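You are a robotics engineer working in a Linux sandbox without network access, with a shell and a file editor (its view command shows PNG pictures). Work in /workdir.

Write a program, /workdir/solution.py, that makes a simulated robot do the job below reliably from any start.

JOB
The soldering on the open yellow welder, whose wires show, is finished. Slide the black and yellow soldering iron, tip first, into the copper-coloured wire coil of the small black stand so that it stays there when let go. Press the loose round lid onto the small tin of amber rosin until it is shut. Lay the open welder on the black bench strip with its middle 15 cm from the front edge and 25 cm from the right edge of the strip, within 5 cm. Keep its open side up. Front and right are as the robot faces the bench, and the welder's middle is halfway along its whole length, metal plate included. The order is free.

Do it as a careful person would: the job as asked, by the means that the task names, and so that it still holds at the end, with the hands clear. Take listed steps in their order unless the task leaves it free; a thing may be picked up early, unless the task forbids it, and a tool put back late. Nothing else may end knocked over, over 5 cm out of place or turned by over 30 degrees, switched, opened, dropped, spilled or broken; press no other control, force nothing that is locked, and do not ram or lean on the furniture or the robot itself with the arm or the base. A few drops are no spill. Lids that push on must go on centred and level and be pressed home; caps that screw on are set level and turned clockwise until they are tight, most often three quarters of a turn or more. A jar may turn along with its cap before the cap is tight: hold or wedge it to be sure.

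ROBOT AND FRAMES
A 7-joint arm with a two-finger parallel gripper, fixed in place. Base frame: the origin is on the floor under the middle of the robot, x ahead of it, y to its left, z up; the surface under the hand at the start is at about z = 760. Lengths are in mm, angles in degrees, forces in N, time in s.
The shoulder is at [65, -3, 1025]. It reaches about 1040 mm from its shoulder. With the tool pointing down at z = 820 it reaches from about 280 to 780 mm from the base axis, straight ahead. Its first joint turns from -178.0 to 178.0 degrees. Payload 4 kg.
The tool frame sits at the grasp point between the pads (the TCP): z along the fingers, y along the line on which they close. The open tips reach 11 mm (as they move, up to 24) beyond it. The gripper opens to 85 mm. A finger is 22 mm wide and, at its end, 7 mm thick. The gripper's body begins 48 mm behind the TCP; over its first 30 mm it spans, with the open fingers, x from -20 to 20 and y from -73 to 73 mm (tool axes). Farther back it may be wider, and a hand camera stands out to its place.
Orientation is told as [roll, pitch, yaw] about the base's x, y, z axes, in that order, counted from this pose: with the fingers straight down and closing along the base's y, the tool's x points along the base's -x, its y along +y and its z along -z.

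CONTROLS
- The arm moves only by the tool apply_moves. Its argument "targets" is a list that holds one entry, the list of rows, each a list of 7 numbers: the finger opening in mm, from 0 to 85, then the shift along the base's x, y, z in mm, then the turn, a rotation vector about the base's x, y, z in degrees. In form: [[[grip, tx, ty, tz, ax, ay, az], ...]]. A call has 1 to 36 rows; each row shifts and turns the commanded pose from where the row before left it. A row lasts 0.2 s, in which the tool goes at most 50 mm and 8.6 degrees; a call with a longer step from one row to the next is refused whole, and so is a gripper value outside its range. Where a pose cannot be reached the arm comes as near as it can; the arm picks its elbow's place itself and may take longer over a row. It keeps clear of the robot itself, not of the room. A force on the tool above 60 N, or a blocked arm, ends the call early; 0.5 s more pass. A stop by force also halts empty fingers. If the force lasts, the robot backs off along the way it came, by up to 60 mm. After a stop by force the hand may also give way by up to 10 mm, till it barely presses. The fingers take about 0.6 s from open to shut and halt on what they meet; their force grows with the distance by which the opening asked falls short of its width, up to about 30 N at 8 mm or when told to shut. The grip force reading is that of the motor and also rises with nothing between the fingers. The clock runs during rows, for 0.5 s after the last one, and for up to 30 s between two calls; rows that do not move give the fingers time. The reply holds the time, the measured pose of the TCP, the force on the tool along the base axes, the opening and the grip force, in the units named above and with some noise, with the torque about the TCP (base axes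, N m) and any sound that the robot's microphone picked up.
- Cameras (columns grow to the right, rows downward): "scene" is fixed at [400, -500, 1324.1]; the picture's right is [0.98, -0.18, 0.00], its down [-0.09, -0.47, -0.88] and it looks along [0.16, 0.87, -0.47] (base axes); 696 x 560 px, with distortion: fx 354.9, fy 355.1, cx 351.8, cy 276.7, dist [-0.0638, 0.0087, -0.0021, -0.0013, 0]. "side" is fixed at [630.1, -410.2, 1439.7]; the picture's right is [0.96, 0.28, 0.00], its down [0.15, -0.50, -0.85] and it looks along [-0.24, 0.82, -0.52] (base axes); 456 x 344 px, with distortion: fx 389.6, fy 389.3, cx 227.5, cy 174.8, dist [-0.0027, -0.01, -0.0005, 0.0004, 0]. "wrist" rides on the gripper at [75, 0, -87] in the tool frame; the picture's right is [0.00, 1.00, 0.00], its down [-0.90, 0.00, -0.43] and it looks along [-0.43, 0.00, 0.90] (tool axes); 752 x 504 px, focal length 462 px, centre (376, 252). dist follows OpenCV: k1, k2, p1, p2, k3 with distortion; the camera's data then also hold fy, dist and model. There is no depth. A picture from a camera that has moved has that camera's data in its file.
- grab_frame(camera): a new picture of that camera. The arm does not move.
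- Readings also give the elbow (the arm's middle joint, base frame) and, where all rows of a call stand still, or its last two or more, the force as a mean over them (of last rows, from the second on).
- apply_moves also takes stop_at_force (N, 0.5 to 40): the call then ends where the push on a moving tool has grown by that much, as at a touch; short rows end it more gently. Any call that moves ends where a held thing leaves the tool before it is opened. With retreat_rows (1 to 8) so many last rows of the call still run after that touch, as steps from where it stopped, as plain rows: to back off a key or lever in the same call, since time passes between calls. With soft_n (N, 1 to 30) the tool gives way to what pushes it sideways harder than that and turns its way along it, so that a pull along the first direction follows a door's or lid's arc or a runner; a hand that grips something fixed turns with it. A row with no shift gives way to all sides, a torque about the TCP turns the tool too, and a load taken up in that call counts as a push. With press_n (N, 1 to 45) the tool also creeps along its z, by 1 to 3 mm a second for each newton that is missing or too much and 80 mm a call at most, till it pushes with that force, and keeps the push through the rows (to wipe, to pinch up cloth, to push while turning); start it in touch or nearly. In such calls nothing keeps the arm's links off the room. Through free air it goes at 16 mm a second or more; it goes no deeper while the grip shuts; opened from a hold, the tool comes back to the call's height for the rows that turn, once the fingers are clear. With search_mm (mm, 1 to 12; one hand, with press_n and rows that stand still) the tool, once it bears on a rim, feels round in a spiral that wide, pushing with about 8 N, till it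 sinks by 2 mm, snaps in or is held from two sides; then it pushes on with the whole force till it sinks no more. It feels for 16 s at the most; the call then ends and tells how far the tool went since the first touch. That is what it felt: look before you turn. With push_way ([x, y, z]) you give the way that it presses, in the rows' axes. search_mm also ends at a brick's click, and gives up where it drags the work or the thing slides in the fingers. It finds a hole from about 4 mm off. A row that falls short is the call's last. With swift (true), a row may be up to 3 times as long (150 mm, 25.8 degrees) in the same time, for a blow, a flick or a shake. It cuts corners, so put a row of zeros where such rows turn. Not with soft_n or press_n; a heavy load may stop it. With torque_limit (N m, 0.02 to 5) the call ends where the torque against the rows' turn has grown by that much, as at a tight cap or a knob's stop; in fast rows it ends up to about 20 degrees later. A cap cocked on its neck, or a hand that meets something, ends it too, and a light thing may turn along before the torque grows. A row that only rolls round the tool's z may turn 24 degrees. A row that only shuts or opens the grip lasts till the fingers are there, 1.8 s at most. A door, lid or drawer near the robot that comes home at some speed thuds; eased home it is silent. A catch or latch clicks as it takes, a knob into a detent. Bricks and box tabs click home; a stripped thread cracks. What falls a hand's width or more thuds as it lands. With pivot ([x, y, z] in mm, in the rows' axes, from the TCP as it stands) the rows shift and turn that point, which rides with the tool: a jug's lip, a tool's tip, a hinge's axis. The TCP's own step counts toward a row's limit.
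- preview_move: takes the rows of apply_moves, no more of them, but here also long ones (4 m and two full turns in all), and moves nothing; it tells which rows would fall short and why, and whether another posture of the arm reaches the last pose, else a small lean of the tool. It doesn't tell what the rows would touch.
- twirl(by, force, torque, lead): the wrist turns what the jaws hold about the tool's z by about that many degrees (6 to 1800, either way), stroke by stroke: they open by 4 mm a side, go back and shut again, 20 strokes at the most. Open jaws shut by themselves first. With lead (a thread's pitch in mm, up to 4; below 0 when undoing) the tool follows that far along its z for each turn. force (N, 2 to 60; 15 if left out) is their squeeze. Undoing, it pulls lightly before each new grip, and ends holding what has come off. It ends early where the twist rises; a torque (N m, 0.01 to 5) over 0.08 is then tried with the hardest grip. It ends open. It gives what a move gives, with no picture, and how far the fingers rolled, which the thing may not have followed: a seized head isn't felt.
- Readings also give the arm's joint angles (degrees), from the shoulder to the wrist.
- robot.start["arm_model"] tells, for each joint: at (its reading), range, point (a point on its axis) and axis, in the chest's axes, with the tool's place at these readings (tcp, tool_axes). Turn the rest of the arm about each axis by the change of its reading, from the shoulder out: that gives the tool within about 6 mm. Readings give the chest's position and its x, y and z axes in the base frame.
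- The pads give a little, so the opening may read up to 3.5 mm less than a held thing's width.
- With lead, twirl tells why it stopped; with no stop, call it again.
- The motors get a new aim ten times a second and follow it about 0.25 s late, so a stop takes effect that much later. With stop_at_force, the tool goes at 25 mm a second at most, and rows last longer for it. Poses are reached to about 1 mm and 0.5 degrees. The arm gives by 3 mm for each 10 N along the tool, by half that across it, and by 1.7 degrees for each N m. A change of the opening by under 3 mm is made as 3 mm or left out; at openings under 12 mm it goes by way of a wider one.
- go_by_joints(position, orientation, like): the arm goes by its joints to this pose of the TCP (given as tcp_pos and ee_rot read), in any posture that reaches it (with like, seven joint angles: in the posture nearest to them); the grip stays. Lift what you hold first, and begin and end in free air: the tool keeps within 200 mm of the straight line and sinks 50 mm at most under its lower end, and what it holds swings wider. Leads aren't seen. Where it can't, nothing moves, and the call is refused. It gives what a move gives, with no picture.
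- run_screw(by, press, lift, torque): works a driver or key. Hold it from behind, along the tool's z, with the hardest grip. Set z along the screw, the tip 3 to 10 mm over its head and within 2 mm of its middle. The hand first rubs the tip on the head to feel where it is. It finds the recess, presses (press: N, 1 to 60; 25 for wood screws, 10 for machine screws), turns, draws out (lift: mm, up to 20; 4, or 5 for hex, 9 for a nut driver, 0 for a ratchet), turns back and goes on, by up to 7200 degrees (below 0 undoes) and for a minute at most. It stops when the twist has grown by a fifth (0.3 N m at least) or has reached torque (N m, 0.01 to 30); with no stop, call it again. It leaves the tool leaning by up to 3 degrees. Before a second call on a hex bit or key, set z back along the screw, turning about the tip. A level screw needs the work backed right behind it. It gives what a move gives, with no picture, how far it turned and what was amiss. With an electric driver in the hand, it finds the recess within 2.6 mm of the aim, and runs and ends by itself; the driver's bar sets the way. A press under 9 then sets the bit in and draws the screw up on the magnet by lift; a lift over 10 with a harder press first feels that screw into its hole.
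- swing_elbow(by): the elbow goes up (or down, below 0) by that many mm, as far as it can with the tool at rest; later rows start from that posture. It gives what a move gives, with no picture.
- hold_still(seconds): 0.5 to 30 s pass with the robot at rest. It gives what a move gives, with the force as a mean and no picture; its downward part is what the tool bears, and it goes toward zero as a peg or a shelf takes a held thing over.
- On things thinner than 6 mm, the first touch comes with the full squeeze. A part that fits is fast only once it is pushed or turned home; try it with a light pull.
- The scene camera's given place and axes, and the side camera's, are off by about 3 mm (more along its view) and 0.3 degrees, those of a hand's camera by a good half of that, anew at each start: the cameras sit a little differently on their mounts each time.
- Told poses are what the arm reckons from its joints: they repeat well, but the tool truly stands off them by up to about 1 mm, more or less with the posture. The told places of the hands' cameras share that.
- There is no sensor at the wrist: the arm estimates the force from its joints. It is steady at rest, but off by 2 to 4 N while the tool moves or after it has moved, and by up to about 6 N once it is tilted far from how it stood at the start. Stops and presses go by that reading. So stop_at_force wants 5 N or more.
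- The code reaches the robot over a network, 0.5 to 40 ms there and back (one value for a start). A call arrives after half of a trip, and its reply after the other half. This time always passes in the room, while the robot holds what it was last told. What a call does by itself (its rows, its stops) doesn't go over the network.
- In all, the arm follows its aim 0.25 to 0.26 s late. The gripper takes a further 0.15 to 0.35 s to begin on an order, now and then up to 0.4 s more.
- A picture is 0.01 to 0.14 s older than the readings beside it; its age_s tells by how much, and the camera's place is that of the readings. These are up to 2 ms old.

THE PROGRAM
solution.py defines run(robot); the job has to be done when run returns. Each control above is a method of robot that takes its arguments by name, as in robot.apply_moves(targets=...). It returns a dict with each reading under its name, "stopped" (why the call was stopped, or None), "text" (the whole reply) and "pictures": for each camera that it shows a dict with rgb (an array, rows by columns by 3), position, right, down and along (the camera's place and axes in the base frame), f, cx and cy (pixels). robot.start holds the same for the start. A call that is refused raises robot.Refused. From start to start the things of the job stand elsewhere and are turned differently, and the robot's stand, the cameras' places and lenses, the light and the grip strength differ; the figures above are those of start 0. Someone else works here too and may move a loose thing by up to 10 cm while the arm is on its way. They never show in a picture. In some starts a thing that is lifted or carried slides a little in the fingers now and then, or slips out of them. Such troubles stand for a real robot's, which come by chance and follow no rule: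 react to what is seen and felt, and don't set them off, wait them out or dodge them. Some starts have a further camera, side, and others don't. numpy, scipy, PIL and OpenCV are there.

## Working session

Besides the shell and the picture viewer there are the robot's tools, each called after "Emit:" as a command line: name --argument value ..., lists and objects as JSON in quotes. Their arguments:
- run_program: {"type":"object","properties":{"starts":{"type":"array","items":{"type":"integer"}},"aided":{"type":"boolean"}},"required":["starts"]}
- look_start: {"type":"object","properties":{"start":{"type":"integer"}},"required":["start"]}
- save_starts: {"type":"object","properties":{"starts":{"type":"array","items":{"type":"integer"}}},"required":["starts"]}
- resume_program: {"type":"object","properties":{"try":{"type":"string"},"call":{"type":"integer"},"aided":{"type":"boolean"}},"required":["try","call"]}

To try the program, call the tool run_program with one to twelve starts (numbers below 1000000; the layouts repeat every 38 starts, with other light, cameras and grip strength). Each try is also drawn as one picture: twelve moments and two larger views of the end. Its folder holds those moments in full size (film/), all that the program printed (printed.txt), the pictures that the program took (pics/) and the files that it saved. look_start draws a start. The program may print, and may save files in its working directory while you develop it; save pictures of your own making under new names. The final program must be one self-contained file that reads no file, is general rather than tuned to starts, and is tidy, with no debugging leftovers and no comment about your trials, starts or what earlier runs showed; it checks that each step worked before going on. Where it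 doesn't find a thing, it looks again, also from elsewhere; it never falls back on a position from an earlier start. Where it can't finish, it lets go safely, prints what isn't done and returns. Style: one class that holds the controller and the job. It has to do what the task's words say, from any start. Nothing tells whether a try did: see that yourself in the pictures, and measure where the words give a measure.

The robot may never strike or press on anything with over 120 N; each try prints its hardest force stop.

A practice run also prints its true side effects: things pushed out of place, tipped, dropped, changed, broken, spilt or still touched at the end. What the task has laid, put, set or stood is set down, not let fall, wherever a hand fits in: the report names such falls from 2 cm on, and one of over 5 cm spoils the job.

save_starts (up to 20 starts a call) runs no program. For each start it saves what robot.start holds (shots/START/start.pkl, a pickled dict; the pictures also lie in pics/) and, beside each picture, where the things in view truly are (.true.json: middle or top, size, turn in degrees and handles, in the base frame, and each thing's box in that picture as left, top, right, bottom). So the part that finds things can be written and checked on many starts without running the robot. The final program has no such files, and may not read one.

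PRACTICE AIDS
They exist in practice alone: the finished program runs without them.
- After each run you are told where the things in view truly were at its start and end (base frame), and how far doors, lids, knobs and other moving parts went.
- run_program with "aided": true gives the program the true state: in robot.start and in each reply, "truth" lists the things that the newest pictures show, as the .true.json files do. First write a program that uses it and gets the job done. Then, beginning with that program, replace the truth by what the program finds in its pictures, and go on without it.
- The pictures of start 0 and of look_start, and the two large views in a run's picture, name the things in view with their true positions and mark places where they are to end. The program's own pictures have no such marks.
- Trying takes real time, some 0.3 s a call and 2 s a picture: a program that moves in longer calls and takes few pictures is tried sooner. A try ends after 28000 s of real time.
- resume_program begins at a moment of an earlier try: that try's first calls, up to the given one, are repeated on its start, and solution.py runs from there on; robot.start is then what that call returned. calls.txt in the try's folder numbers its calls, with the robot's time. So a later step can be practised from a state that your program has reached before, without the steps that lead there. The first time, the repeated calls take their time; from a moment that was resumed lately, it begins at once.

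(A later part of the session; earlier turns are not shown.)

```bash
cd /workdir/dev; wc -l main.py; sed -n 1,420p main.py
```

```text
1091 main.py
"""Shut the rosin tin, stow the soldering iron and lay the open welder on the bench strip.

Everything is found with the wrist camera: colour patterns give rough places, and outlines
fitted to the picture's edges give exact ones. The pose of a thing is the array
[x, y, z, azimuth, elevation] of its origin and its long axis, in mm and degrees.
"""
import itertools

import cv2
import numpy as np
from scipy.ndimage import gaussian_filter1d, map_coordinates
from scipy.optimize import least_squares
from scipy.spatial.distance import cdist
from scipy.spatial.transform import Rotation

X, Y, UP = np.eye(3)
BENCH = 760.0


# ---------------------------------------------------------------- geometry

def unit(vector):
    return vector / np.linalg.norm(vector)


def heading(azimuth):
    return np.array([np.cos(np.radians(azimuth)), np.sin(np.radians(azimuth)), 0.0])


def azimuth_of(vector):
    return np.degrees(np.arctan2(vector[1], vector[0]))


def wrap(angle):
    return (angle + 180) % 360 - 180


def apart(a, b):
    """Level distance between two points or poses."""
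    return np.hypot(a[0] - b[0], a[1] - b[1])


def ramp(value, low, high):
    return np.clip((value - low) / (high - low), 0, 1)


def axes_of(pose):
    """Axes of one pose, or of an array of poses."""
    return Rotation.from_euler("ZY", pose[..., 3:] * [1, -1], degrees=True).as_matrix()


def placed(pose, points):
    """Points of a thing's own frame in the base frame."""
    return pose[:3] + np.asarray(points) @ axes_of(pose).T


def hand_axes(azimuth, tilt):
    """Tool axes with the camera towards azimuth and the fingers swung that way by tilt."""
    return axes_of(np.array([0, 0, 0, azimuth, tilt])) * [1, -1, -1]


def lattice(*values):
    return np.array(list(itertools.product(*values)), float)


def arc(centre, first, second, radius, start=0, end=354, count=60):
    angles = np.radians(np.linspace(start, end, count))[:, None]
    return centre + radius * (np.cos(angles) * first + np.sin(angles) * second)


def facing(pose, eye):
    """A thing's long axis, the direction across it towards the eye, and the third one."""
    along = axes_of(pose)[:, 0]
    side = unit(np.cross(along, eye - pose[:3]))
    return along, np.cross(side, along), side


# ---------------------------------------------------------------- the robot

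SHOULDER = np.array([60.0, 0.0, 1025.0])
WRIST_TO_TCP = 309.5
WRIST_REACH = 726.0
FINGER_SHADE = np.array([[160, 300], [222, 300], [232, 378], [170, 504], [0, 504], [0, 440]])
PAD_EDGES = [np.linspace([x, side * y0, z0], [x, side * y1, z1], 12)
             for side in (-1, 1)
             for x, y0, z0, y1, z1 in ((11, 44.13, -24, 44.13, 4), (11, 49.24, -24, 49.24, 4),
                                       (11, 45, 7.86, 48.5, 7.86), (11, 45, -26.16, 48.5, -26.16),
                                       (-11, 42.64, -22, 42.64, 2))]


def hand_boxes(opening):
    """Opposite corners of boxes round pad, finger link, knuckle, wrist and camera (tool frame, y > 0)."""
    y = opening / 2
    return [((-11, y, -26), (11, y + 7, 20)), ((-13, y, -48), (13, y + 31, -21 - y / 4)),
            ((-20, 0, -95), (20, 63 + y / 4, -48)), ((-40, 0, -250), (40, 45, -90)),
            ((40, 0, -110), (92, 42, -78))]


# ---------------------------------------------------------------- the things
# Origins: the middle of the lid's top and of the tin's rim; the iron's axis where the yellow
# meets the collar (x to the tip); the middle of the coil's mouth (x into the coil); the
# middle of the welder's outline (x from the metal plate to the handle).

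LID_RADIUS, TIN_RADIUS, SHUT_HEIGHT = 32.1, 30.1, 23.0
LID_GRIP, SIGHT_BEHIND, SIGHT_ABOVE = 9.5, 48.0, 38.0
IRON_TIP, IRON_GRIP = 103.5, -37.0
COIL_SLOPE, FULL_DEPTH = -35.0, 86.5
STAND_FOOT = lattice(range(-18, 78, 15), (-26, 0, 26), (-67,)) @ axes_of(np.array([0, 0, 0, 0, COIL_SLOPE]))
WELDER_AXIS = 28.5
GOAL_FROM_FRONT, GOAL_FROM_RIGHT = 150.0, 250.0

# Height of the origin and elevation of the long axis when the thing rests on the bench.
RESTING = {"lid": (8.0, 0.0), "tin": (20.0, 0.0), "iron": (13.0, 1.6),
           "stand": (76.0, COIL_SLOPE), "welder": (26.0, 0.0)}


def disc(radius, z=0.0):
    """Points just inside and just outside of a level circle."""
    return [np.vstack([arc(z * UP, X, Y, radius + way * gap, 0, 337.5, 16) for gap in (2, 6)])
            for way in (-1, 1)]


def band(x0, x1, half0, half1, y=0.0, z=0.0, bulge=0.0, ends=(0, 1)):
    """Points just inside and just outside of a tapering band along x, flat or bulging."""
    sets = []
    for way in (-1, 1):
        points = []
        for gap in (2 * way, 4.5 * way):
            for k in np.linspace(0.15, 0.85, 2 + int((x1 - x0) / 25)):
                half = half0 + k * (half1 - half0) + gap
                points += [(x0 + k * (x1 - x0), y + side * half, z) for side in (-1, 1)]
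            for end in ends:
                x, half = ((x0 - gap, half0), (x1 + gap, half1))[end]
                points += [(x, y + k * half, z + 0.9 * bulge * half) for k in (-0.4, 0.4)]
        sets.append(np.array(points))
    return sets


# A pattern lists (colour, points that have it, points that do not).
PATTERNS = {
    "lid": [("pale", disc(28)[0], disc(LID_RADIUS + 1, -4)[1]),
            ("edge", arc(0, X, Y, LID_RADIUS + 1, 0, 345, 24), disc(LID_RADIUS + 8, -8)[1])],
    "tin": [("amber", disc(28, -3)[0], disc(TIN_RADIUS)[1]),
            ("edge", arc(0, X, Y, TIN_RADIUS - 1, 0, 345, 24), disc(20, -3)[0])],
    "iron": [("yellow", *band(-25.6, 0, 9.7, 13, bulge=1)),
             ("yellow", *band(-82, -62, 10, 10.5, bulge=1)),
             ("bronze", *band(20, IRON_TIP, 5.8, 4.8, ends=(1,)))],
    "stand": [("copper", arc(X, UP, Y, 12.5, 0, 337.5, 16),
               np.vstack([arc(-X, UP, Y, radius, 80, 280, 9) for radius in (18, 22)])),
              ("copper", *band(12, 72, 12.3, 8.3, bulge=1, ends=(1,)))],
    "welder": [("yellow", *band(5, 52, 59.5, 59.5, y=-1.5, z=1)),
               ("yellow", *band(56, 157, 16, 16, y=WELDER_AXIS, z=6, ends=(1,))),
               ("dark", lattice((-4,), range(4, 56, 7), (23,)),
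                lattice((-34, 26), range(4, 56, 7), (6,))),
               ("light", lattice((-115, -80, -65), (18, 28, 38), (-5,)),
                lattice((-133, -131, -98, -96), (27, 29), (-6,)))],
}
LEAST_SCORE = {"lid": 0.42, "tin": 0.56, "iron": 0.42, "stand": 0.63, "welder": 0.42}


def circle_outline(*radii):
    return lambda pose, eye: [placed(pose, arc(0, X, Y, radius)) for radius in radii]


def iron_outline(pose, eye):
    """The borders of the yellow bands, the flanks of handle and shaft, and the tip."""
    along, front, side = facing(pose, eye)
    curves = [arc(pose[:3] + x * along, front, side, radius, -65, 65, 20)
              for x, radius in ((0, 12.8), (-25.6, 10.35), (-61.95, 10.5))]
    for x0, x1, radius, count in ((-68, -64, 10.5, 4), (-24, -17, 10.35, 6), (-4, -1.5, 12.8, 4),
                                  (28, 66, 5.3, 16), (85, 92, 4.5, 4)):
        graze = np.degrees(np.arccos(radius / ((eye - pose[:3]) @ front)))
        for point in arc(pose[:3], front, side, radius, -graze, graze, 2):
            curves.append(np.linspace(point + x0 * along, point + x1 * along, count))
    nose = pose[:3] + (IRON_TIP - 2.7) * along
    return curves + [arc(nose, unit(np.cross(side, nose - eye)), side, 2.7, -50, 50, 9)]


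def mouth_outline(pose, eye):
    """The edges of the ring at the mouth of the coil."""
    along, front, side = facing(pose, eye)
    return [arc(pose[:3], front, side, 15.4, 60, 300, 40), arc(pose[:3], front, side, 9.1, count=40),
            arc(pose[:3] + 4.8 * along, front, side, 15.4, -80, 80, 20)]


# The outline of a thing, and the picture channels in which it shows.
OUTLINES = {"lid": (circle_outline(LID_RADIUS), ("grey",)),
            "tin": (circle_outline(TIN_RADIUS, TIN_RADIUS - 1.2), ("grey",)),
            "iron": (iron_outline, ("warmth",)),
            "stand": (mouth_outline, ("grey", "warmth"))}


class BenchJob:
    """The controller and the job. A step that does not work raises RuntimeError."""

    def __init__(self, robot):
        self.robot = robot
        self.opening = 85.0
        self.camera_shift = np.zeros(3)     # correction of the wrist camera's place, tool frame
        self.strip = None                   # (azimuth to the back, front edge, back edge)
        self.right_edge = None
        self.seen = {}                      # name: pose in which it was last seen or left
        self.held = None                    # name of the thing in the fingers
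        self.held_width = 0.0
        self.grasp = None                   # the tool's place and axes in the held thing's frame
        self.slips = 0
        self.snapped = False
        self.lid_state = "loose"            # after a press: "home" or "jammed"
        self.hook_depths = [1.5, 3.0, 2.2] * 3      # few, since each hooking nudges the tin
        self.note(robot.start)

    # ------------------------------------------------------------ pictures

    def view_of(self, picture):
        """A picture as colour maps, balanced on its dark parts, with its camera's data."""
        rgb = picture["rgb"].astype(np.float32)
        grey = rgb.mean(2)
        low, high = np.percentile(grey, (5, 25))
        rgb /= rgb[(grey >= low) & (grey <= high)].mean(0)
        red, green, blue = cv2.split(cv2.GaussianBlur(rgb, (0, 0), 1.0))
        level = (red + green + blue) / 3
        redness = (red - green) / (red + green + 0.2)
        light, yellow = ramp(level, 2.0, 2.8), ramp(green - blue, 0.6, 1.2)
        amber = ramp(red - blue, 0.8, 1.6) * ramp(redness, 0.04, 0.10)
        copper = (1 - yellow) * ramp(redness, 0.05, 0.11)
        relief = cv2.morphologyEx(np.log(level + 0.3), cv2.MORPH_GRADIENT, np.ones((5, 5), np.uint8))
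        glare = ramp(picture["rgb"].min(2).astype(np.float32), 130, 200)
        clear = np.ones(grey.shape, np.float32)
        cv2.fillPoly(clear, [FINGER_SHADE.astype(np.int32)], 0)
        return dict(
            eye=picture["position"] + self.axes @ self.camera_shift, tcp=self.tcp, tool=self.axes,
            axes=np.column_stack([picture["right"], picture["down"], picture["along"]]),
            focal=picture["f"], centre=np.array([picture["cx"], picture["cy"]]) - 0.5,
            clear=clear * clear[:, ::-1], glare=glare, edge=ramp(relief, 0.2, 0.45),
            grey=rgb.mean(2), warmth=rgb[..., 0] - rgb[..., 2],
            light=light, dark=1 - ramp(level, 1.6, 2.6), yellow=yellow, amber=amber,
            pale=light * (1 - amber) * (1 - ramp(green - blue, 1.4, 2.0)),
            bronze=(1 - yellow) * ramp(redness, 0.02, 0.06),
            copper=cv2.morphologyEx(copper, cv2.MORPH_CLOSE, np.ones((7, 7), np.uint8)))

    def look(self):
        return self.view_of(self.robot.grab_frame(camera="wrist")["pictures"]["wrist"])

    @staticmethod
    def pixels(view, points):
        local = (points - view["eye"]) @ view["axes"]
        return view["centre"] + view["focal"] * local[..., :2] / np.maximum(local[..., 2:], 1.0)

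    @staticmethod
    def sample(image, pixels, outside=0.0):
        return map_coordinates(image, [pixels[..., 1], pixels[..., 0]], order=1, cval=outside)

    def colour_at(self, views, colour, points):
        """The mean of a colour map over the views that show each point; NaN where none does."""
        total = weight = 0.0
        for view in views:
            pixels = self.pixels(view, points)
            trust = self.sample(view["clear"], pixels)
            if colour in ("amber", "pale"):     # glare makes the rosin look like the lid
                trust *= 1 - 0.9 * self.sample(view["glare"], pixels)
            total, weight = total + trust * self.sample(view[colour], pixels), weight + trust
        return total / np.where(weight > 0.05, weight, np.nan)

    def search(self, views, name, centre, radius):
        """The best pose of a thing resting on the bench near centre, or None."""
        cell, border = 3.0, 56
        height, elevation = RESTING[name]
        size = 2 * int(radius / cell) + 1
        offsets = cell * (np.arange(size + 2 * border) - size // 2 - border)
        ground = np.stack(np.meshgrid(centre[0] + offsets, centre[1] + offsets, BENCH + height,
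                                      indexing="ij"), -1)[:, :, 0]
        layers = {}

        def mean_map(colour, points):
            total = np.zeros((size, size), np.float32)
            for i, j, k in np.round(points / [cell, cell, 6]).astype(int) + [border, border, 0]:
                if (colour, k) not in layers:
                    layers[colour, k] = np.nan_to_num(self.colour_at(views, colour, ground + 6 * k * UP))
                total += layers[colour, k][i:i + size, j:j + size]
            return total / len(points)

        best, best_score = None, 0.0
        for azimuth in (0,) if name in ("lid", "tin") else range(0, 360, 5):
            turn = axes_of(np.array([0, 0, 0, azimuth, elevation])).T
            score = np.prod([np.maximum(mean_map(colour, inside @ turn)
                                        - mean_map(colour, outside @ turn), 0.01)
                             for colour, inside, outside in PATTERNS[name]], axis=0)
            i, j = np.unravel_index(score.argmax(), score.shape)
            if score[i, j] > best_score:
                best_score = score[i, j]
                best = np.r_[ground[i + border, j + border], azimuth, elevation]
        pose, score = self.match(views, name, best, (4, 4, 0, 5, 0))
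        self.last_score = score
        return pose if score > LEAST_SCORE[name] else None

    def match(self, views, name, pose, spans):
        """The pose near the given one that suits the pattern best, and its score from 0 to 1.

        The spans bound the change forwards, sideways, upwards, in azimuth and in elevation.
        """
        level = axes_of(pose * [1, 1, 1, 1, 0])
        for scale in (1, 0.4, 0.15):
            steps = lattice(*[np.linspace(-span, span, 7) * scale if span else (0,) for span in spans])
            poses = pose + np.hstack([steps[:, :3] @ level.T, steps[:, 3:]])
            turns = axes_of(poses).transpose(0, 2, 1)
            contrasts = []
            for colour, *sets in PATTERNS[name]:
                values = [self.colour_at(views, colour, poses[:, None, :3] + points @ turns)
                          for points in sets]
                inside, outside = [np.nansum(v, 1) / np.maximum(np.isfinite(v).sum(1), v.shape[1] / 3)
                                   for v in values]
                if np.isfinite(values[0][len(poses) // 2]).mean() > 0.3:
                    contrasts.append(np.maximum(inside - outside, 0.01))
            if 2 * len(contrasts) < len(PATTERNS[name]):
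                return pose, 0.0
            scores = np.prod(contrasts, axis=0) ** (1 / len(contrasts))
            pose = poses[scores >= 0.995 * scores.max()].mean(0)
        return pose, scores.max()

    def traced(self, view, curves):
        """The points of the curves in the picture, with their tangents and normals."""
        lines = [self.pixels(view, curve) for curve in curves]
        tangents = np.vstack([np.gradient(line, axis=0) for line in lines])
        tangents /= np.linalg.norm(tangents, axis=1, keepdims=True) + 1e-9
        return np.vstack(lines), tangents, tangents[:, ::-1] * [-1, 1]

    def edge_scores(self, view, curves, shifts):
        """For each shift of the curves, how strong the edges are on which they then lie."""
        normals = self.traced(view, curves)[2]
        down, right = np.gradient(cv2.GaussianBlur(view["grey"], (0, 0), 1.2))
        pixels = self.pixels(view, np.vstack(curves) + shifts[:, None])
        slope = self.sample(right, pixels) * normals[:, 0] + self.sample(down, pixels) * normals[:, 1]
        return np.minimum(np.abs(slope), 0.18).mean(1)

    def edges_near(self, view, channels, curves, reach):
        """For each point of the curves: the edge within reach pixels, its normal and weight."""
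        points, tangents, normals = self.traced(view, curves)
        offsets = np.arange(-reach - 1, reach + 1.1, 0.5)
        probes = points[:, None] + offsets[:, None] * normals[:, None]
        energy = 0.0
        for channel in channels:
            profile = np.mean([self.sample(view[channel], probes + k * tangents[:, None], np.nan)
                               for k in (-1.5, 0, 1.5)], axis=0)
            energy = energy + gaussian_filter1d(profile, 1.5, order=1, mode="nearest") ** 2
        slope = np.nan_to_num(np.sqrt(energy))
        peak = (slope * np.exp(-0.5 * (offsets / reach) ** 2))[:, 2:-2].argmax(1) + 2
        before, at, after = (slope[np.arange(len(points)), peak + k] for k in (-1, 0, 1))
        fine = np.clip((before - after) / np.minimum(before - 2 * at + after, -1e-9), -2, 2) / 4
        return points + (offsets[peak] + fine)[:, None] * normals, normals, np.minimum(at / 0.045, 1)

    def misses(self, view, curves, edges):
        found, normals, weights = edges
        return ((self.pixels(view, np.vstack(curves)) - found) * normals).sum(1) * weights

    def fit(self, views, name, guess, doubt, reaches=(10, 6, 3, 2, 2)):
        """Fit a thing's outline; doubt tells how far each number of the guess may be off.

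        Returns the pose and the share of the visible outline that lies on an edge.
        """
        outline, channels = OUTLINES[name]

        def errors(pose, edges):
            return np.concatenate([self.misses(view, outline(pose, view["eye"]), found)
                                   for view, found in zip(views, edges)])

        def cost(pose, edges, scale):
            error = errors(pose, edges) / scale
            return np.r_[np.sign(error) * np.sqrt(np.log1p(error ** 2)), (pose - guess) / doubt]

        pose = guess
        for reach in reaches:
            edges = [self.edges_near(view, channels, outline(pose, view["eye"]), reach) for view in views]
            pose = least_squares(cost, pose, args=(edges, reach / 4), max_nfev=30).x
        weights = np.concatenate([found[2] for found in edges])
        hits = (weights > 0.8) & (np.abs(errors(pose, edges)) < 1.0)
        return pose, hits.sum() / max((weights > 0).sum(), len(weights) / 2)

    def fit_circle(self, view, name, guess):
        """Fit the lid's top or the tin's rim, level at the guessed height and near the guess."""
        shifts = lattice(*[np.arange(-14, 14, 0.35)] * 2, (0,))
        shift = shifts[self.edge_scores(view, OUTLINES[name][0](guess, view["eye"]), shifts).argmax()]
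        return self.fit([view], name, guess + np.r_[shift, 0, 0], (3, 3, 0.1, 0.01, 0.01), (2, 2))

    def calibrate(self, views):
        """Correct the wrist camera's place by where the open finger pads show."""
        pads = [[view["tcp"] + edge @ view["tool"].T for edge in PAD_EDGES] for view in views]
        shifts = lattice(*[np.arange(-span, span, 0.6) for span in (5.5, 5.5, 7)])
        scores = sum(self.edge_scores(view, curves, -shifts @ view["tool"].T)
                     for view, curves in zip(views, pads))
        shift = shifts[scores.argmax()]

        def shifted(by):
            return [dict(view, eye=view["eye"] + view["tool"] @ by) for view in views]

        def errors(by, edges):
            return np.concatenate([self.misses(*each) for each in zip(shifted(by), pads, edges)])

        for _ in range(2):
            edges = [self.edges_near(view, ("grey",), curves, 2) for view, curves in zip(shifted(shift), pads)]
            shift = least_squares(errors, shift, args=(edges,), loss="soft_l1", f_scale=0.3).x
        self.camera_shift = shift

    # ------------------------------------------------------------ motion

    @staticmethod
    def require(condition, trouble):
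        if not condition:
            raise RuntimeError(trouble)

    def note(self, reply):
        """Take over the readings of a reply."""
        self.tcp = np.array(reply["tcp_pos"], float)
        self.axes = Rotation.from_euler("xyz", reply["ee_rot"], degrees=True).as_matrix() * [-1, 1, -1]
        self.aim = self.tcp, self.axes
        self.width = reply["gripper_width"]
        self.snapped |= "snap" in str(reply.get("heard"))
        return reply

    def run_rows(self, rows, **options):
        rows = [[float(value) for value in (self.opening, *row)] for row in rows]
```

```bash
cd /workdir/dev; sed -n 420,800p main.py
```

```text
        rows = [[float(value) for value in (self.opening, *row)] for row in rows]
        return self.note(self.robot.apply_moves(targets=[rows], **options))

    @staticmethod
    def change(start, end):
        """The shift and the turn from one tool pose to another."""
        return np.r_[end[0] - start[0], Rotation.from_matrix(end[1] @ start[1].T).as_rotvec(degrees=True)]

    def move(self, tcp, axes, step=40.0, touch=None, via=()):
        """Go in straight lines. With touch (N), stop at a touch; tells whether there was one."""
        poses, rows = [self.aim, *via, (tcp, axes), (tcp, axes)], []
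        for change in map(self.change, poses, poses[1:]):
            count = 1 + int(max(np.linalg.norm(change[:3]) / step, np.linalg.norm(change[3:]) / 7.5))
            rows += [change / count] * count
        options = {"stop_at_force": touch} if touch else {}
        for first in range(0, len(rows), 36):
            reply = self.run_rows(rows[first:first + 36], **options)
            self.check_hold(reply)
            if "robot's body" in str(reply["stopped"]) and step > 6:
                # Slower rows give the elbow time to swing aside.
                return self.move(tcp, axes, step / 3, touch)
            if reply["stopped"]:
                self.require(touch, "the arm met something")
                return True
        miss = self.change((tcp, axes), self.aim)
        if any(key.startswith("out of reach") for key in reply):
            self.aim = tcp, axes
            self.require(np.linalg.norm(miss) < 4, "a pose was out of reach")
        elif np.linalg.norm(miss) < 2.5:
            # Most of a small miss is the arm's scatter rather than an offset of the commanded pose.
            self.aim = tcp + miss[:3] / 3, Rotation.from_rotvec(miss[3:] / 3, degrees=True).as_matrix() @ axes
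        return False

    def feel(self, tcp, axes, step):
        """Move until a touch. The force reading jumps as the arm sets off, so it has to repeat."""
        return self.move(tcp, axes, step, touch=7) and self.move(tcp, axes, min(step, 2), touch=11)

    def settle(self, tcp, axes, tolerance):
        """Trim the pose until the TCP is over the given one to within the tolerance."""
        for _ in range(8):
            self.move(tcp, axes, 15)
            if apart(tcp, self.tcp) < tolerance and abs(tcp[2] - self.tcp[2]) < 1:
                break

    def rise(self, height):
        if self.tcp[2] < BENCH + height - 5:
            self.move(np.r_[self.tcp[:2], BENCH + height], self.axes, 25)

    def press_down(self, force, rows):
        self.run_rows(np.zeros((rows, 6)), press_n=force, push_way=[0, 0, -1])

    def set_opening(self, opening):
        self.opening = opening
        self.run_rows(np.zeros((1, 6)))

    def reachable(self, *poses):
        rows = [[float(value) for value in (self.opening, *self.change(start, end))]
                for start, end in zip((self.aim, *poses), poses)]
        return not self.robot.preview_move(targets=[rows]).get("would fall short")

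    @staticmethod
    def wrist_offset(tcp, axes):
        return tcp - WRIST_TO_TCP * axes[:, 2] - SHOULDER

    def look_from(self, eye, azimuth, tilt):
        """Take a picture from about there, with the elbow up and away from the post on the left."""
        axes = hand_axes(azimuth, tilt)
        tcp = eye - axes @ [75, 0, -87]
        wrist = self.wrist_offset(tcp, axes)
        outward, radius = azimuth_of(wrist), np.hypot(*wrist[:2])
        farthest = np.sqrt((WRIST_REACH - 25) ** 2 - wrist[2] ** 2)
        tcp = tcp + heading(outward) * (np.clip(radius, 240, farthest) - radius)
        if self.opening < 85:
            self.set_opening(85)
        if self.tcp[2] < BENCH + 150:
            inward = -heading(azimuth_of(self.tcp - SHOULDER))
            stretched = np.linalg.norm(self.wrist_offset(self.tcp, self.axes)) > 650
            self.move(np.r_[self.tcp[:2], BENCH + 170] + 40 * stretched * inward, self.axes)
        angles = Rotation.from_matrix(axes * [-1, 1, -1]).as_euler("xyz", degrees=True)
        lean = max(outward - 65, 0)
        posture = np.r_[outward - 1.5 * lean, 15 + 0.4 * lean, -1.5 * lean, 100, 0, 50, wrap(azimuth - outward)]
        try:
            reply = self.note(self.robot.go_by_joints(position=tcp.tolist(), orientation=angles.tolist(),
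                                                      like=posture.tolist()))
            self.require(not reply["stopped"], "the arm met something")
            self.run_rows(np.zeros((1, 6)))
        except self.robot.Refused:
            if self.reachable((tcp, axes)):
                self.move(tcp, axes, 25)
        return self.look()

    # ------------------------------------------------------------ finding things

    def on_bench(self, right, back, height=0.0):
        """The point so far to the right of the robot and behind the strip's front edge."""
        azimuth, front, _ = self.strip
        return right * heading(azimuth - 90) + (front + back) * heading(azimuth) + (BENCH + height) * UP

    def find_strip(self, views):
        """The strip as two long parallel edges with the dark between them, or None."""
        cell = 3.0
        span = np.arange(-1000, 1000, cell)
        ground = np.stack(np.meshgrid(span, span, BENCH, indexing="ij"), -1)[:, :, 0]
        grey = np.log(np.clip(self.colour_at(views, "grey", ground), 0.9, 3))
        slopes = np.nan_to_num(np.stack(np.gradient(grey), -1))
        strong = np.linalg.norm(slopes, axis=-1) > 0.1
        points, slopes = ground[strong][:, :2], slopes[strong]
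        best, best_score = None, 10.0
        for azimuth in np.arange(-135, 135, 0.25):
            normal = heading(azimuth)[:2]
            steps = np.histogram(points @ normal, 330, (0, 330 * cell), weights=slopes @ normal)[0]
            steps = np.convolve(steps, [1, 1.1, 1], "same")
            front = steps[:220].argmin()
            back = front + 50 + steps[front + 50:front + 135].argmax()
            score = np.sqrt(max(-steps[front], 0) * max(steps[back], 0))
            if score > best_score:
                best, best_score = (azimuth, cell * (front + 0.5), cell * (back + 0.5)), score
        self.last_score = best_score
        return best

    def find_right_edge(self):
        """Look along the strip at a slant, so that it hides the dark frame below its end."""
        azimuth, front, back = self.strip
        for start in (60, 160, 280, -100):
            view = self.look_from(self.on_bench(start, (back - front) / 2, 340), azimuth - 70, 55)
            rights = np.arange(start + 120, start + 620, 2.0)
            ground = np.array([self.on_bench(rights[:, None], behind)
                               for behind in np.linspace(15, back - front - 15, 40)])
            grey = np.log(np.clip(self.colour_at([view], "grey", ground), 0.5, 3))
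            steps = np.nan_to_num(grey[:, 4:] - grey[:, :-4])
            across = np.percentile(steps, 45, axis=0)
            self.last_score = across.max()
            if across.max() > 0.2:
                first = np.argmax(across > max(0.2, 0.4 * across.max()))
                return rights[first + 2 + across[first:first + 6].argmax()]
        raise RuntimeError("the right edge of the strip was not found")

    def survey(self, behind, aim, stagger=0.0):
        """Look along the bench and note where the things of the job lie.

        The camera is so far behind the front edge, and looks at the line that is aim behind it.
        """
        azimuth, views = self.strip[0], []
        tilt = 25 + np.degrees(np.arctan2(aim - behind, 440))
        for right in (240, 25, -190, -405):
            eye = self.on_bench(right + stagger, behind, 440)
            views.append(self.look_from(eye, azimuth + wrap(azimuth_of(eye) - azimuth) / 3, tilt))
        for name in PATTERNS:
            pose = self.search(views, name, self.on_bench(-90, 180), 680)
            if pose is not None:
                self.seen[name] = pose
        return views

    def find_bench(self):
        """Find the strip and the things and calibrate the camera, unless that has been done."""
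        if self.camera_shift.any():
            return
        start, views = azimuth_of(self.tcp - SHOULDER), []
        for turn, radius in ((0, 500), (-30, 540), (30, 540), (-70, 500), (70, 500)):
            eye = np.r_[SHOULDER[:2], BENCH + 440] + radius * heading(start + turn)
            views.append(self.look_from(eye, start + turn, 24))
            self.strip = self.find_strip(views)
            if self.strip is not None:
                break
        self.require(self.strip is not None, "the black strip was not found")
        views = self.survey(130, 175)
        self.strip = self.find_strip(views) or self.strip
        self.calibrate(views)
        if "tin" not in self.seen:      # in glare it may have passed for the lid
            self.survey(240, 110)

    def look_at(self, point, lean=6.0, height=310.0):
        """A picture of a place; lean moves the camera from above it towards the front."""
        azimuth = self.strip[0] + wrap(azimuth_of(point) - self.strip[0]) / 3
        eye = np.r_[point[:2], BENCH + height] - height * np.tan(np.radians(lean)) * heading(azimuth)
        return self.look_from(eye, azimuth, lean + 18)

    def locate(self, name):
        """Look closely at a thing where it was last seen, else search the bench for it."""
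        sweeps = [(240, 110, 0), (50, 150, 70), (160, 300, 70)]
        for sweep in (None, *(sweeps[::-1] if name == "welder" else sweeps)):
            if sweep:
                self.survey(*sweep)
            for lean in (6, 14, -6):
                if name not in self.seen:
                    break
                rough = self.seen.pop(name)
                view = self.look_at(rough, lean)
                pose = self.search([view], name, rough, 170)
                self.seen[name] = rough if pose is None else pose
                if pose is not None and apart(pose, rough) < 35:
                    return pose, view
            self.seen.pop(name, None)
        raise RuntimeError(f"the {name} was not found")

    # ------------------------------------------------------------ handling things

    @staticmethod
    def points_of(name, pose):
        parts = [inside for _, inside, _ in PATTERNS[name]]
        return placed(pose, np.vstack(parts + [STAND_FOOT] if name == "stand" else parts))

    def others(self, ignored):
        """Points on the things of the job that are not ignored, and one at the robot's foot."""
        return np.vstack([np.zeros(3), *[self.points_of(name, pose)
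                                         for name, pose in self.seen.items() if name not in ignored]])

    def clearance(self, points, *ignored):
        """The distance from these points to the nearest other thing."""
        return cdist(points, self.others(ignored)).min()

    def way_is_free(self, start, end):
        """Whether the held thing can go straight from one pose to another without being raised."""
        end = np.r_[end[:3], start[3] + wrap(end[3] - start[3]), end[4]]
        path = np.vstack([self.points_of(self.held, pose) for pose in np.linspace(start, end, 12)])
        return self.clearance(path, self.held) > 40

    def room(self, tcp, axes, *ignored):
        """The clearance of the hand in this tool pose and on the way down to it."""
        points = (self.others(ignored) - tcp - lattice((0,), (0,), range(0, 90, 10))[:, None]) @ axes
        points[..., 1] = np.abs(points[..., 1])
        return min(np.linalg.norm(points - np.clip(points, *box), axis=-1).min()
                   for box in hand_boxes(85 if self.held else self.opening))

    def choose(self, poses, *ignored):
        """The first of these tool poses that is clear of other things and can be come down to."""
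        for tcp, axes in sorted(poses, key=lambda pose: -min(self.room(*pose, *ignored), 20)):
            if (self.room(tcp, axes, *ignored) > 3 and np.linalg.norm(self.wrist_offset(tcp, axes)) < WRIST_REACH
                    and self.reachable((tcp + 60 * UP, axes), (tcp, axes))):
                return tcp, axes
        raise RuntimeError(f"the hand cannot get at the {ignored[0]}")

    def hover(self, tcp, axes, above):
        """Bring the empty hand over a tool pose, keeping above the things on the bench."""
        self.move(np.r_[tcp[:2], max(BENCH + 125, tcp[2] + above)], axes)
        self.move(tcp + above * UP, axes, 25)

    def take(self, name, pose, tcp, axes, widths, opening=0.0, slack=3.0):
        """Come down round a thing and grip it; its width tells whether that worked."""
        self.feel(tcp, axes, 5)
        self.require(self.tcp[2] < tcp[2] + slack, f"a finger came down on something at the {name}")
        self.set_opening(opening)
        self.require(widths[0] < self.width < widths[1], f"the fingers missed the {name}")
        self.held, self.held_width, self.seen[name] = name, self.width, pose
        self.hold_as(pose)

    def hold_as(self, pose):
        """Note that the held thing now has this pose."""
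        inverse = axes_of(pose).T
        self.grasp = inverse @ (self.tcp - pose[:3]), inverse @ self.axes

    def held_pose(self):
        axes = self.axes @ self.grasp[1].T
        return np.r_[self.tcp - axes @ self.grasp[0], azimuth_of(axes[:, 0]),
                     np.degrees(np.arcsin(axes[2, 0]))]

    def tool_for(self, pose, lift=0.0):
        """The tool pose that gives the held thing this pose, or one so much higher."""
        return placed(pose, self.grasp[0]) + lift * UP, axes_of(pose) @ self.grasp[1]

    def carry(self, pose, lift=0.0, step=20.0):
        self.move(*self.tool_for(pose, lift), step)

    def check_hold(self, reply):
        empty = self.width < max(self.held_width - 8, self.opening + 1)
        if self.held and (empty or "left the tool" in str(reply["stopped"])):
            name, self.held = self.held, None
            self.slips += 1
            self.seen[name] = np.r_[self.held_pose()[:2], self.seen[name][2:]]
            self.set_opening(self.held_width + 12)
            raise RuntimeError(f"the {name} slipped out of the fingers")

    def release(self):
        self.held = None
        self.set_opening(min(85, self.width + 28))
        self.move(self.tcp + 55 * UP, self.axes, 15)

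    def free_place(self, name, wanted):
        """The resting pose on the strip nearest to the wanted one that is clear of other things."""
        azimuth, front, back = self.strip
        height, elevation = RESTING[name]
        for shift in sorted(lattice(*[range(-240, 241, 20)] * 2), key=np.linalg.norm):
            pose = np.r_[wanted[:2] + shift, BENCH + height, wanted[3], elevation]
            points = self.points_of(name, pose)
            depths = points @ heading(azimuth)
            if (front + 25 < depths.min() and depths.max() < back - 10 and 400 < apart(pose, SHOULDER) < 690
                    and self.clearance(points, name) > 45):
                return pose
        return np.r_[wanted[:2], BENCH + height, wanted[3], elevation]

    def lay_down(self, pose):
        """Carry the held thing over a resting pose, lower it until it touches, and let go."""
        self.carry(pose, max(self.held_pose()[2] - pose[2], 15), step=30)
        self.feel(*self.tool_for(pose, -1.5), 5)
        self.seen[self.held] = pose
        self.release()

    def let_go(self):
        """After a step that failed: set down what is held and take the hand away."""
        try:
            if self.held:
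                self.lay_down(self.free_place(self.held, self.seen[self.held]))
        except (RuntimeError, self.robot.Refused):
            if self.held:
                self.feel(np.r_[self.tcp[:2], BENCH + 15], self.axes, 5)
                self.release()
        self.rise(100)

    # ------------------------------------------------------------ the tin

    def poses_over(self, centre, depth, tilts):
        """Tool poses that put the finger ends, depth beyond the TCP, round or on a point."""
        outward, poses = azimuth_of(centre - SHOULDER), []
        for tilt, turn in itertools.product(tilts, (0, -30, 30, -60, 60, -90, 90)):
            axes = hand_axes(outward + turn, tilt)
            poses.append((centre - axes @ [-min(tilt / 2, 8), 0, depth] + tilt / 15 * UP, axes))
        return poses

    def measure_lid(self):
        """The lid's pose with its height and slope, from a wide and a near picture."""
        rough, wide = self.locate("lid")
        near = self.look_at(rough, -20, 240)
        guess, score = self.match([wide, near], "lid", np.r_[rough[:3] + 9 * UP, 0, 0], (6, 6, 15, 0, 0))
        fits = [self.fit([wide, near], "lid", np.r_[guess[:3], azimuth, 0], (5, 5, 5, 0.01, 3))
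                for azimuth in (0, 45, 90, 135)]
        lid, share = max(fits, key=lambda fit: fit[1])
        del self.seen["lid"]
        self.require(score > 0.4 and share > 0.4, "the lid could not be measured")
        lid[4] = max(abs(pose[4]) for pose, _ in fits)
        self.seen["lid"] = lid
        return lid

    def take_lid(self, lid, tilts):
        """Grip the lid. It is sighted as the tin will be, so that the camera's errors cancel."""
        flat = lid[2] < BENCH + 12
        top = np.r_[lid[:2], BENCH + 8 if flat else lid[2] - 1]
        tcp, axes = self.choose(self.poses_over(top - 8 * UP, LID_GRIP + 8, tilts), "lid")
        lid = np.r_[top, azimuth_of(axes[:, 0]), 0]
        behind = tcp - SIGHT_BEHIND * heading(lid[3])
        self.hover(behind if self.room(behind + SIGHT_ABOVE * UP, axes, "lid") > 10 else tcp, axes, SIGHT_ABOVE)
        if flat:
            found, share = self.fit_circle(self.look(), "lid", lid)
            self.require(share > 0.45, "the lid has been moved")
            lid[:2], tcp = found[:2], tcp + np.r_[found[:2] - top[:2], 0]
        self.move(tcp + 30 * UP, axes)
        self.take("lid", lid, tcp, axes, (61, 70))
        self.hold_as(lid + np.r_[((self.tcp - lid[:3]) @ axes[:, 1]) * axes[:, 1], 0, 0])

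    def sight_tin(self, tin, azimuth):
        """With the lid in hand, get the tin into view just ahead of it and measure its rim."""
        def view_from(behind, height):
            pose = np.r_[tin[:2] - behind * heading(azimuth)[:2], BENCH + height, azimuth, 0]
            start = self.held_pose()
            if self.clearance(np.linspace(start[:3], pose[:3], 40), "lid", "tin", "iron") < 65:
                self.carry(start, BENCH + 115 - start[2])
                self.carry(pose, max(115 - height, 0))
            if self.clearance(pose[None, :3], "lid", "tin", "iron") > 60:
                self.carry(pose)
            return self.look()

        for behind in (None, 30, 105, -45):
            if behind is not None:
                found = self.search([view_from(behind, 135)], "tin", tin, 130)
                if found is None:
                    continue
                tin = found
            view = view_from(SIGHT_BEHIND, RESTING["tin"][0] + SIGHT_ABOVE)
            rim, share = self.fit_circle(view, "tin", tin)
            if share > 0.5:
                self.seen["tin"] = rim
                return rim, view
        del self.seen["tin"]
        raise RuntimeError("the tin is no longer where it was")

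    def lid_shows_at(self, view):
        """Where the held lid shows, in the tool frame. This changes when it slides or tips."""
        return (self.fit_circle(view, "lid", self.held_pose())[0][:3] - self.tcp) @ self.axes

    def hook_lid(self, rim, depth):
        """Hook the lid's near side over the rim and level it while pushing, which centres the tin."""
        def tool(gap, height, slope):
```

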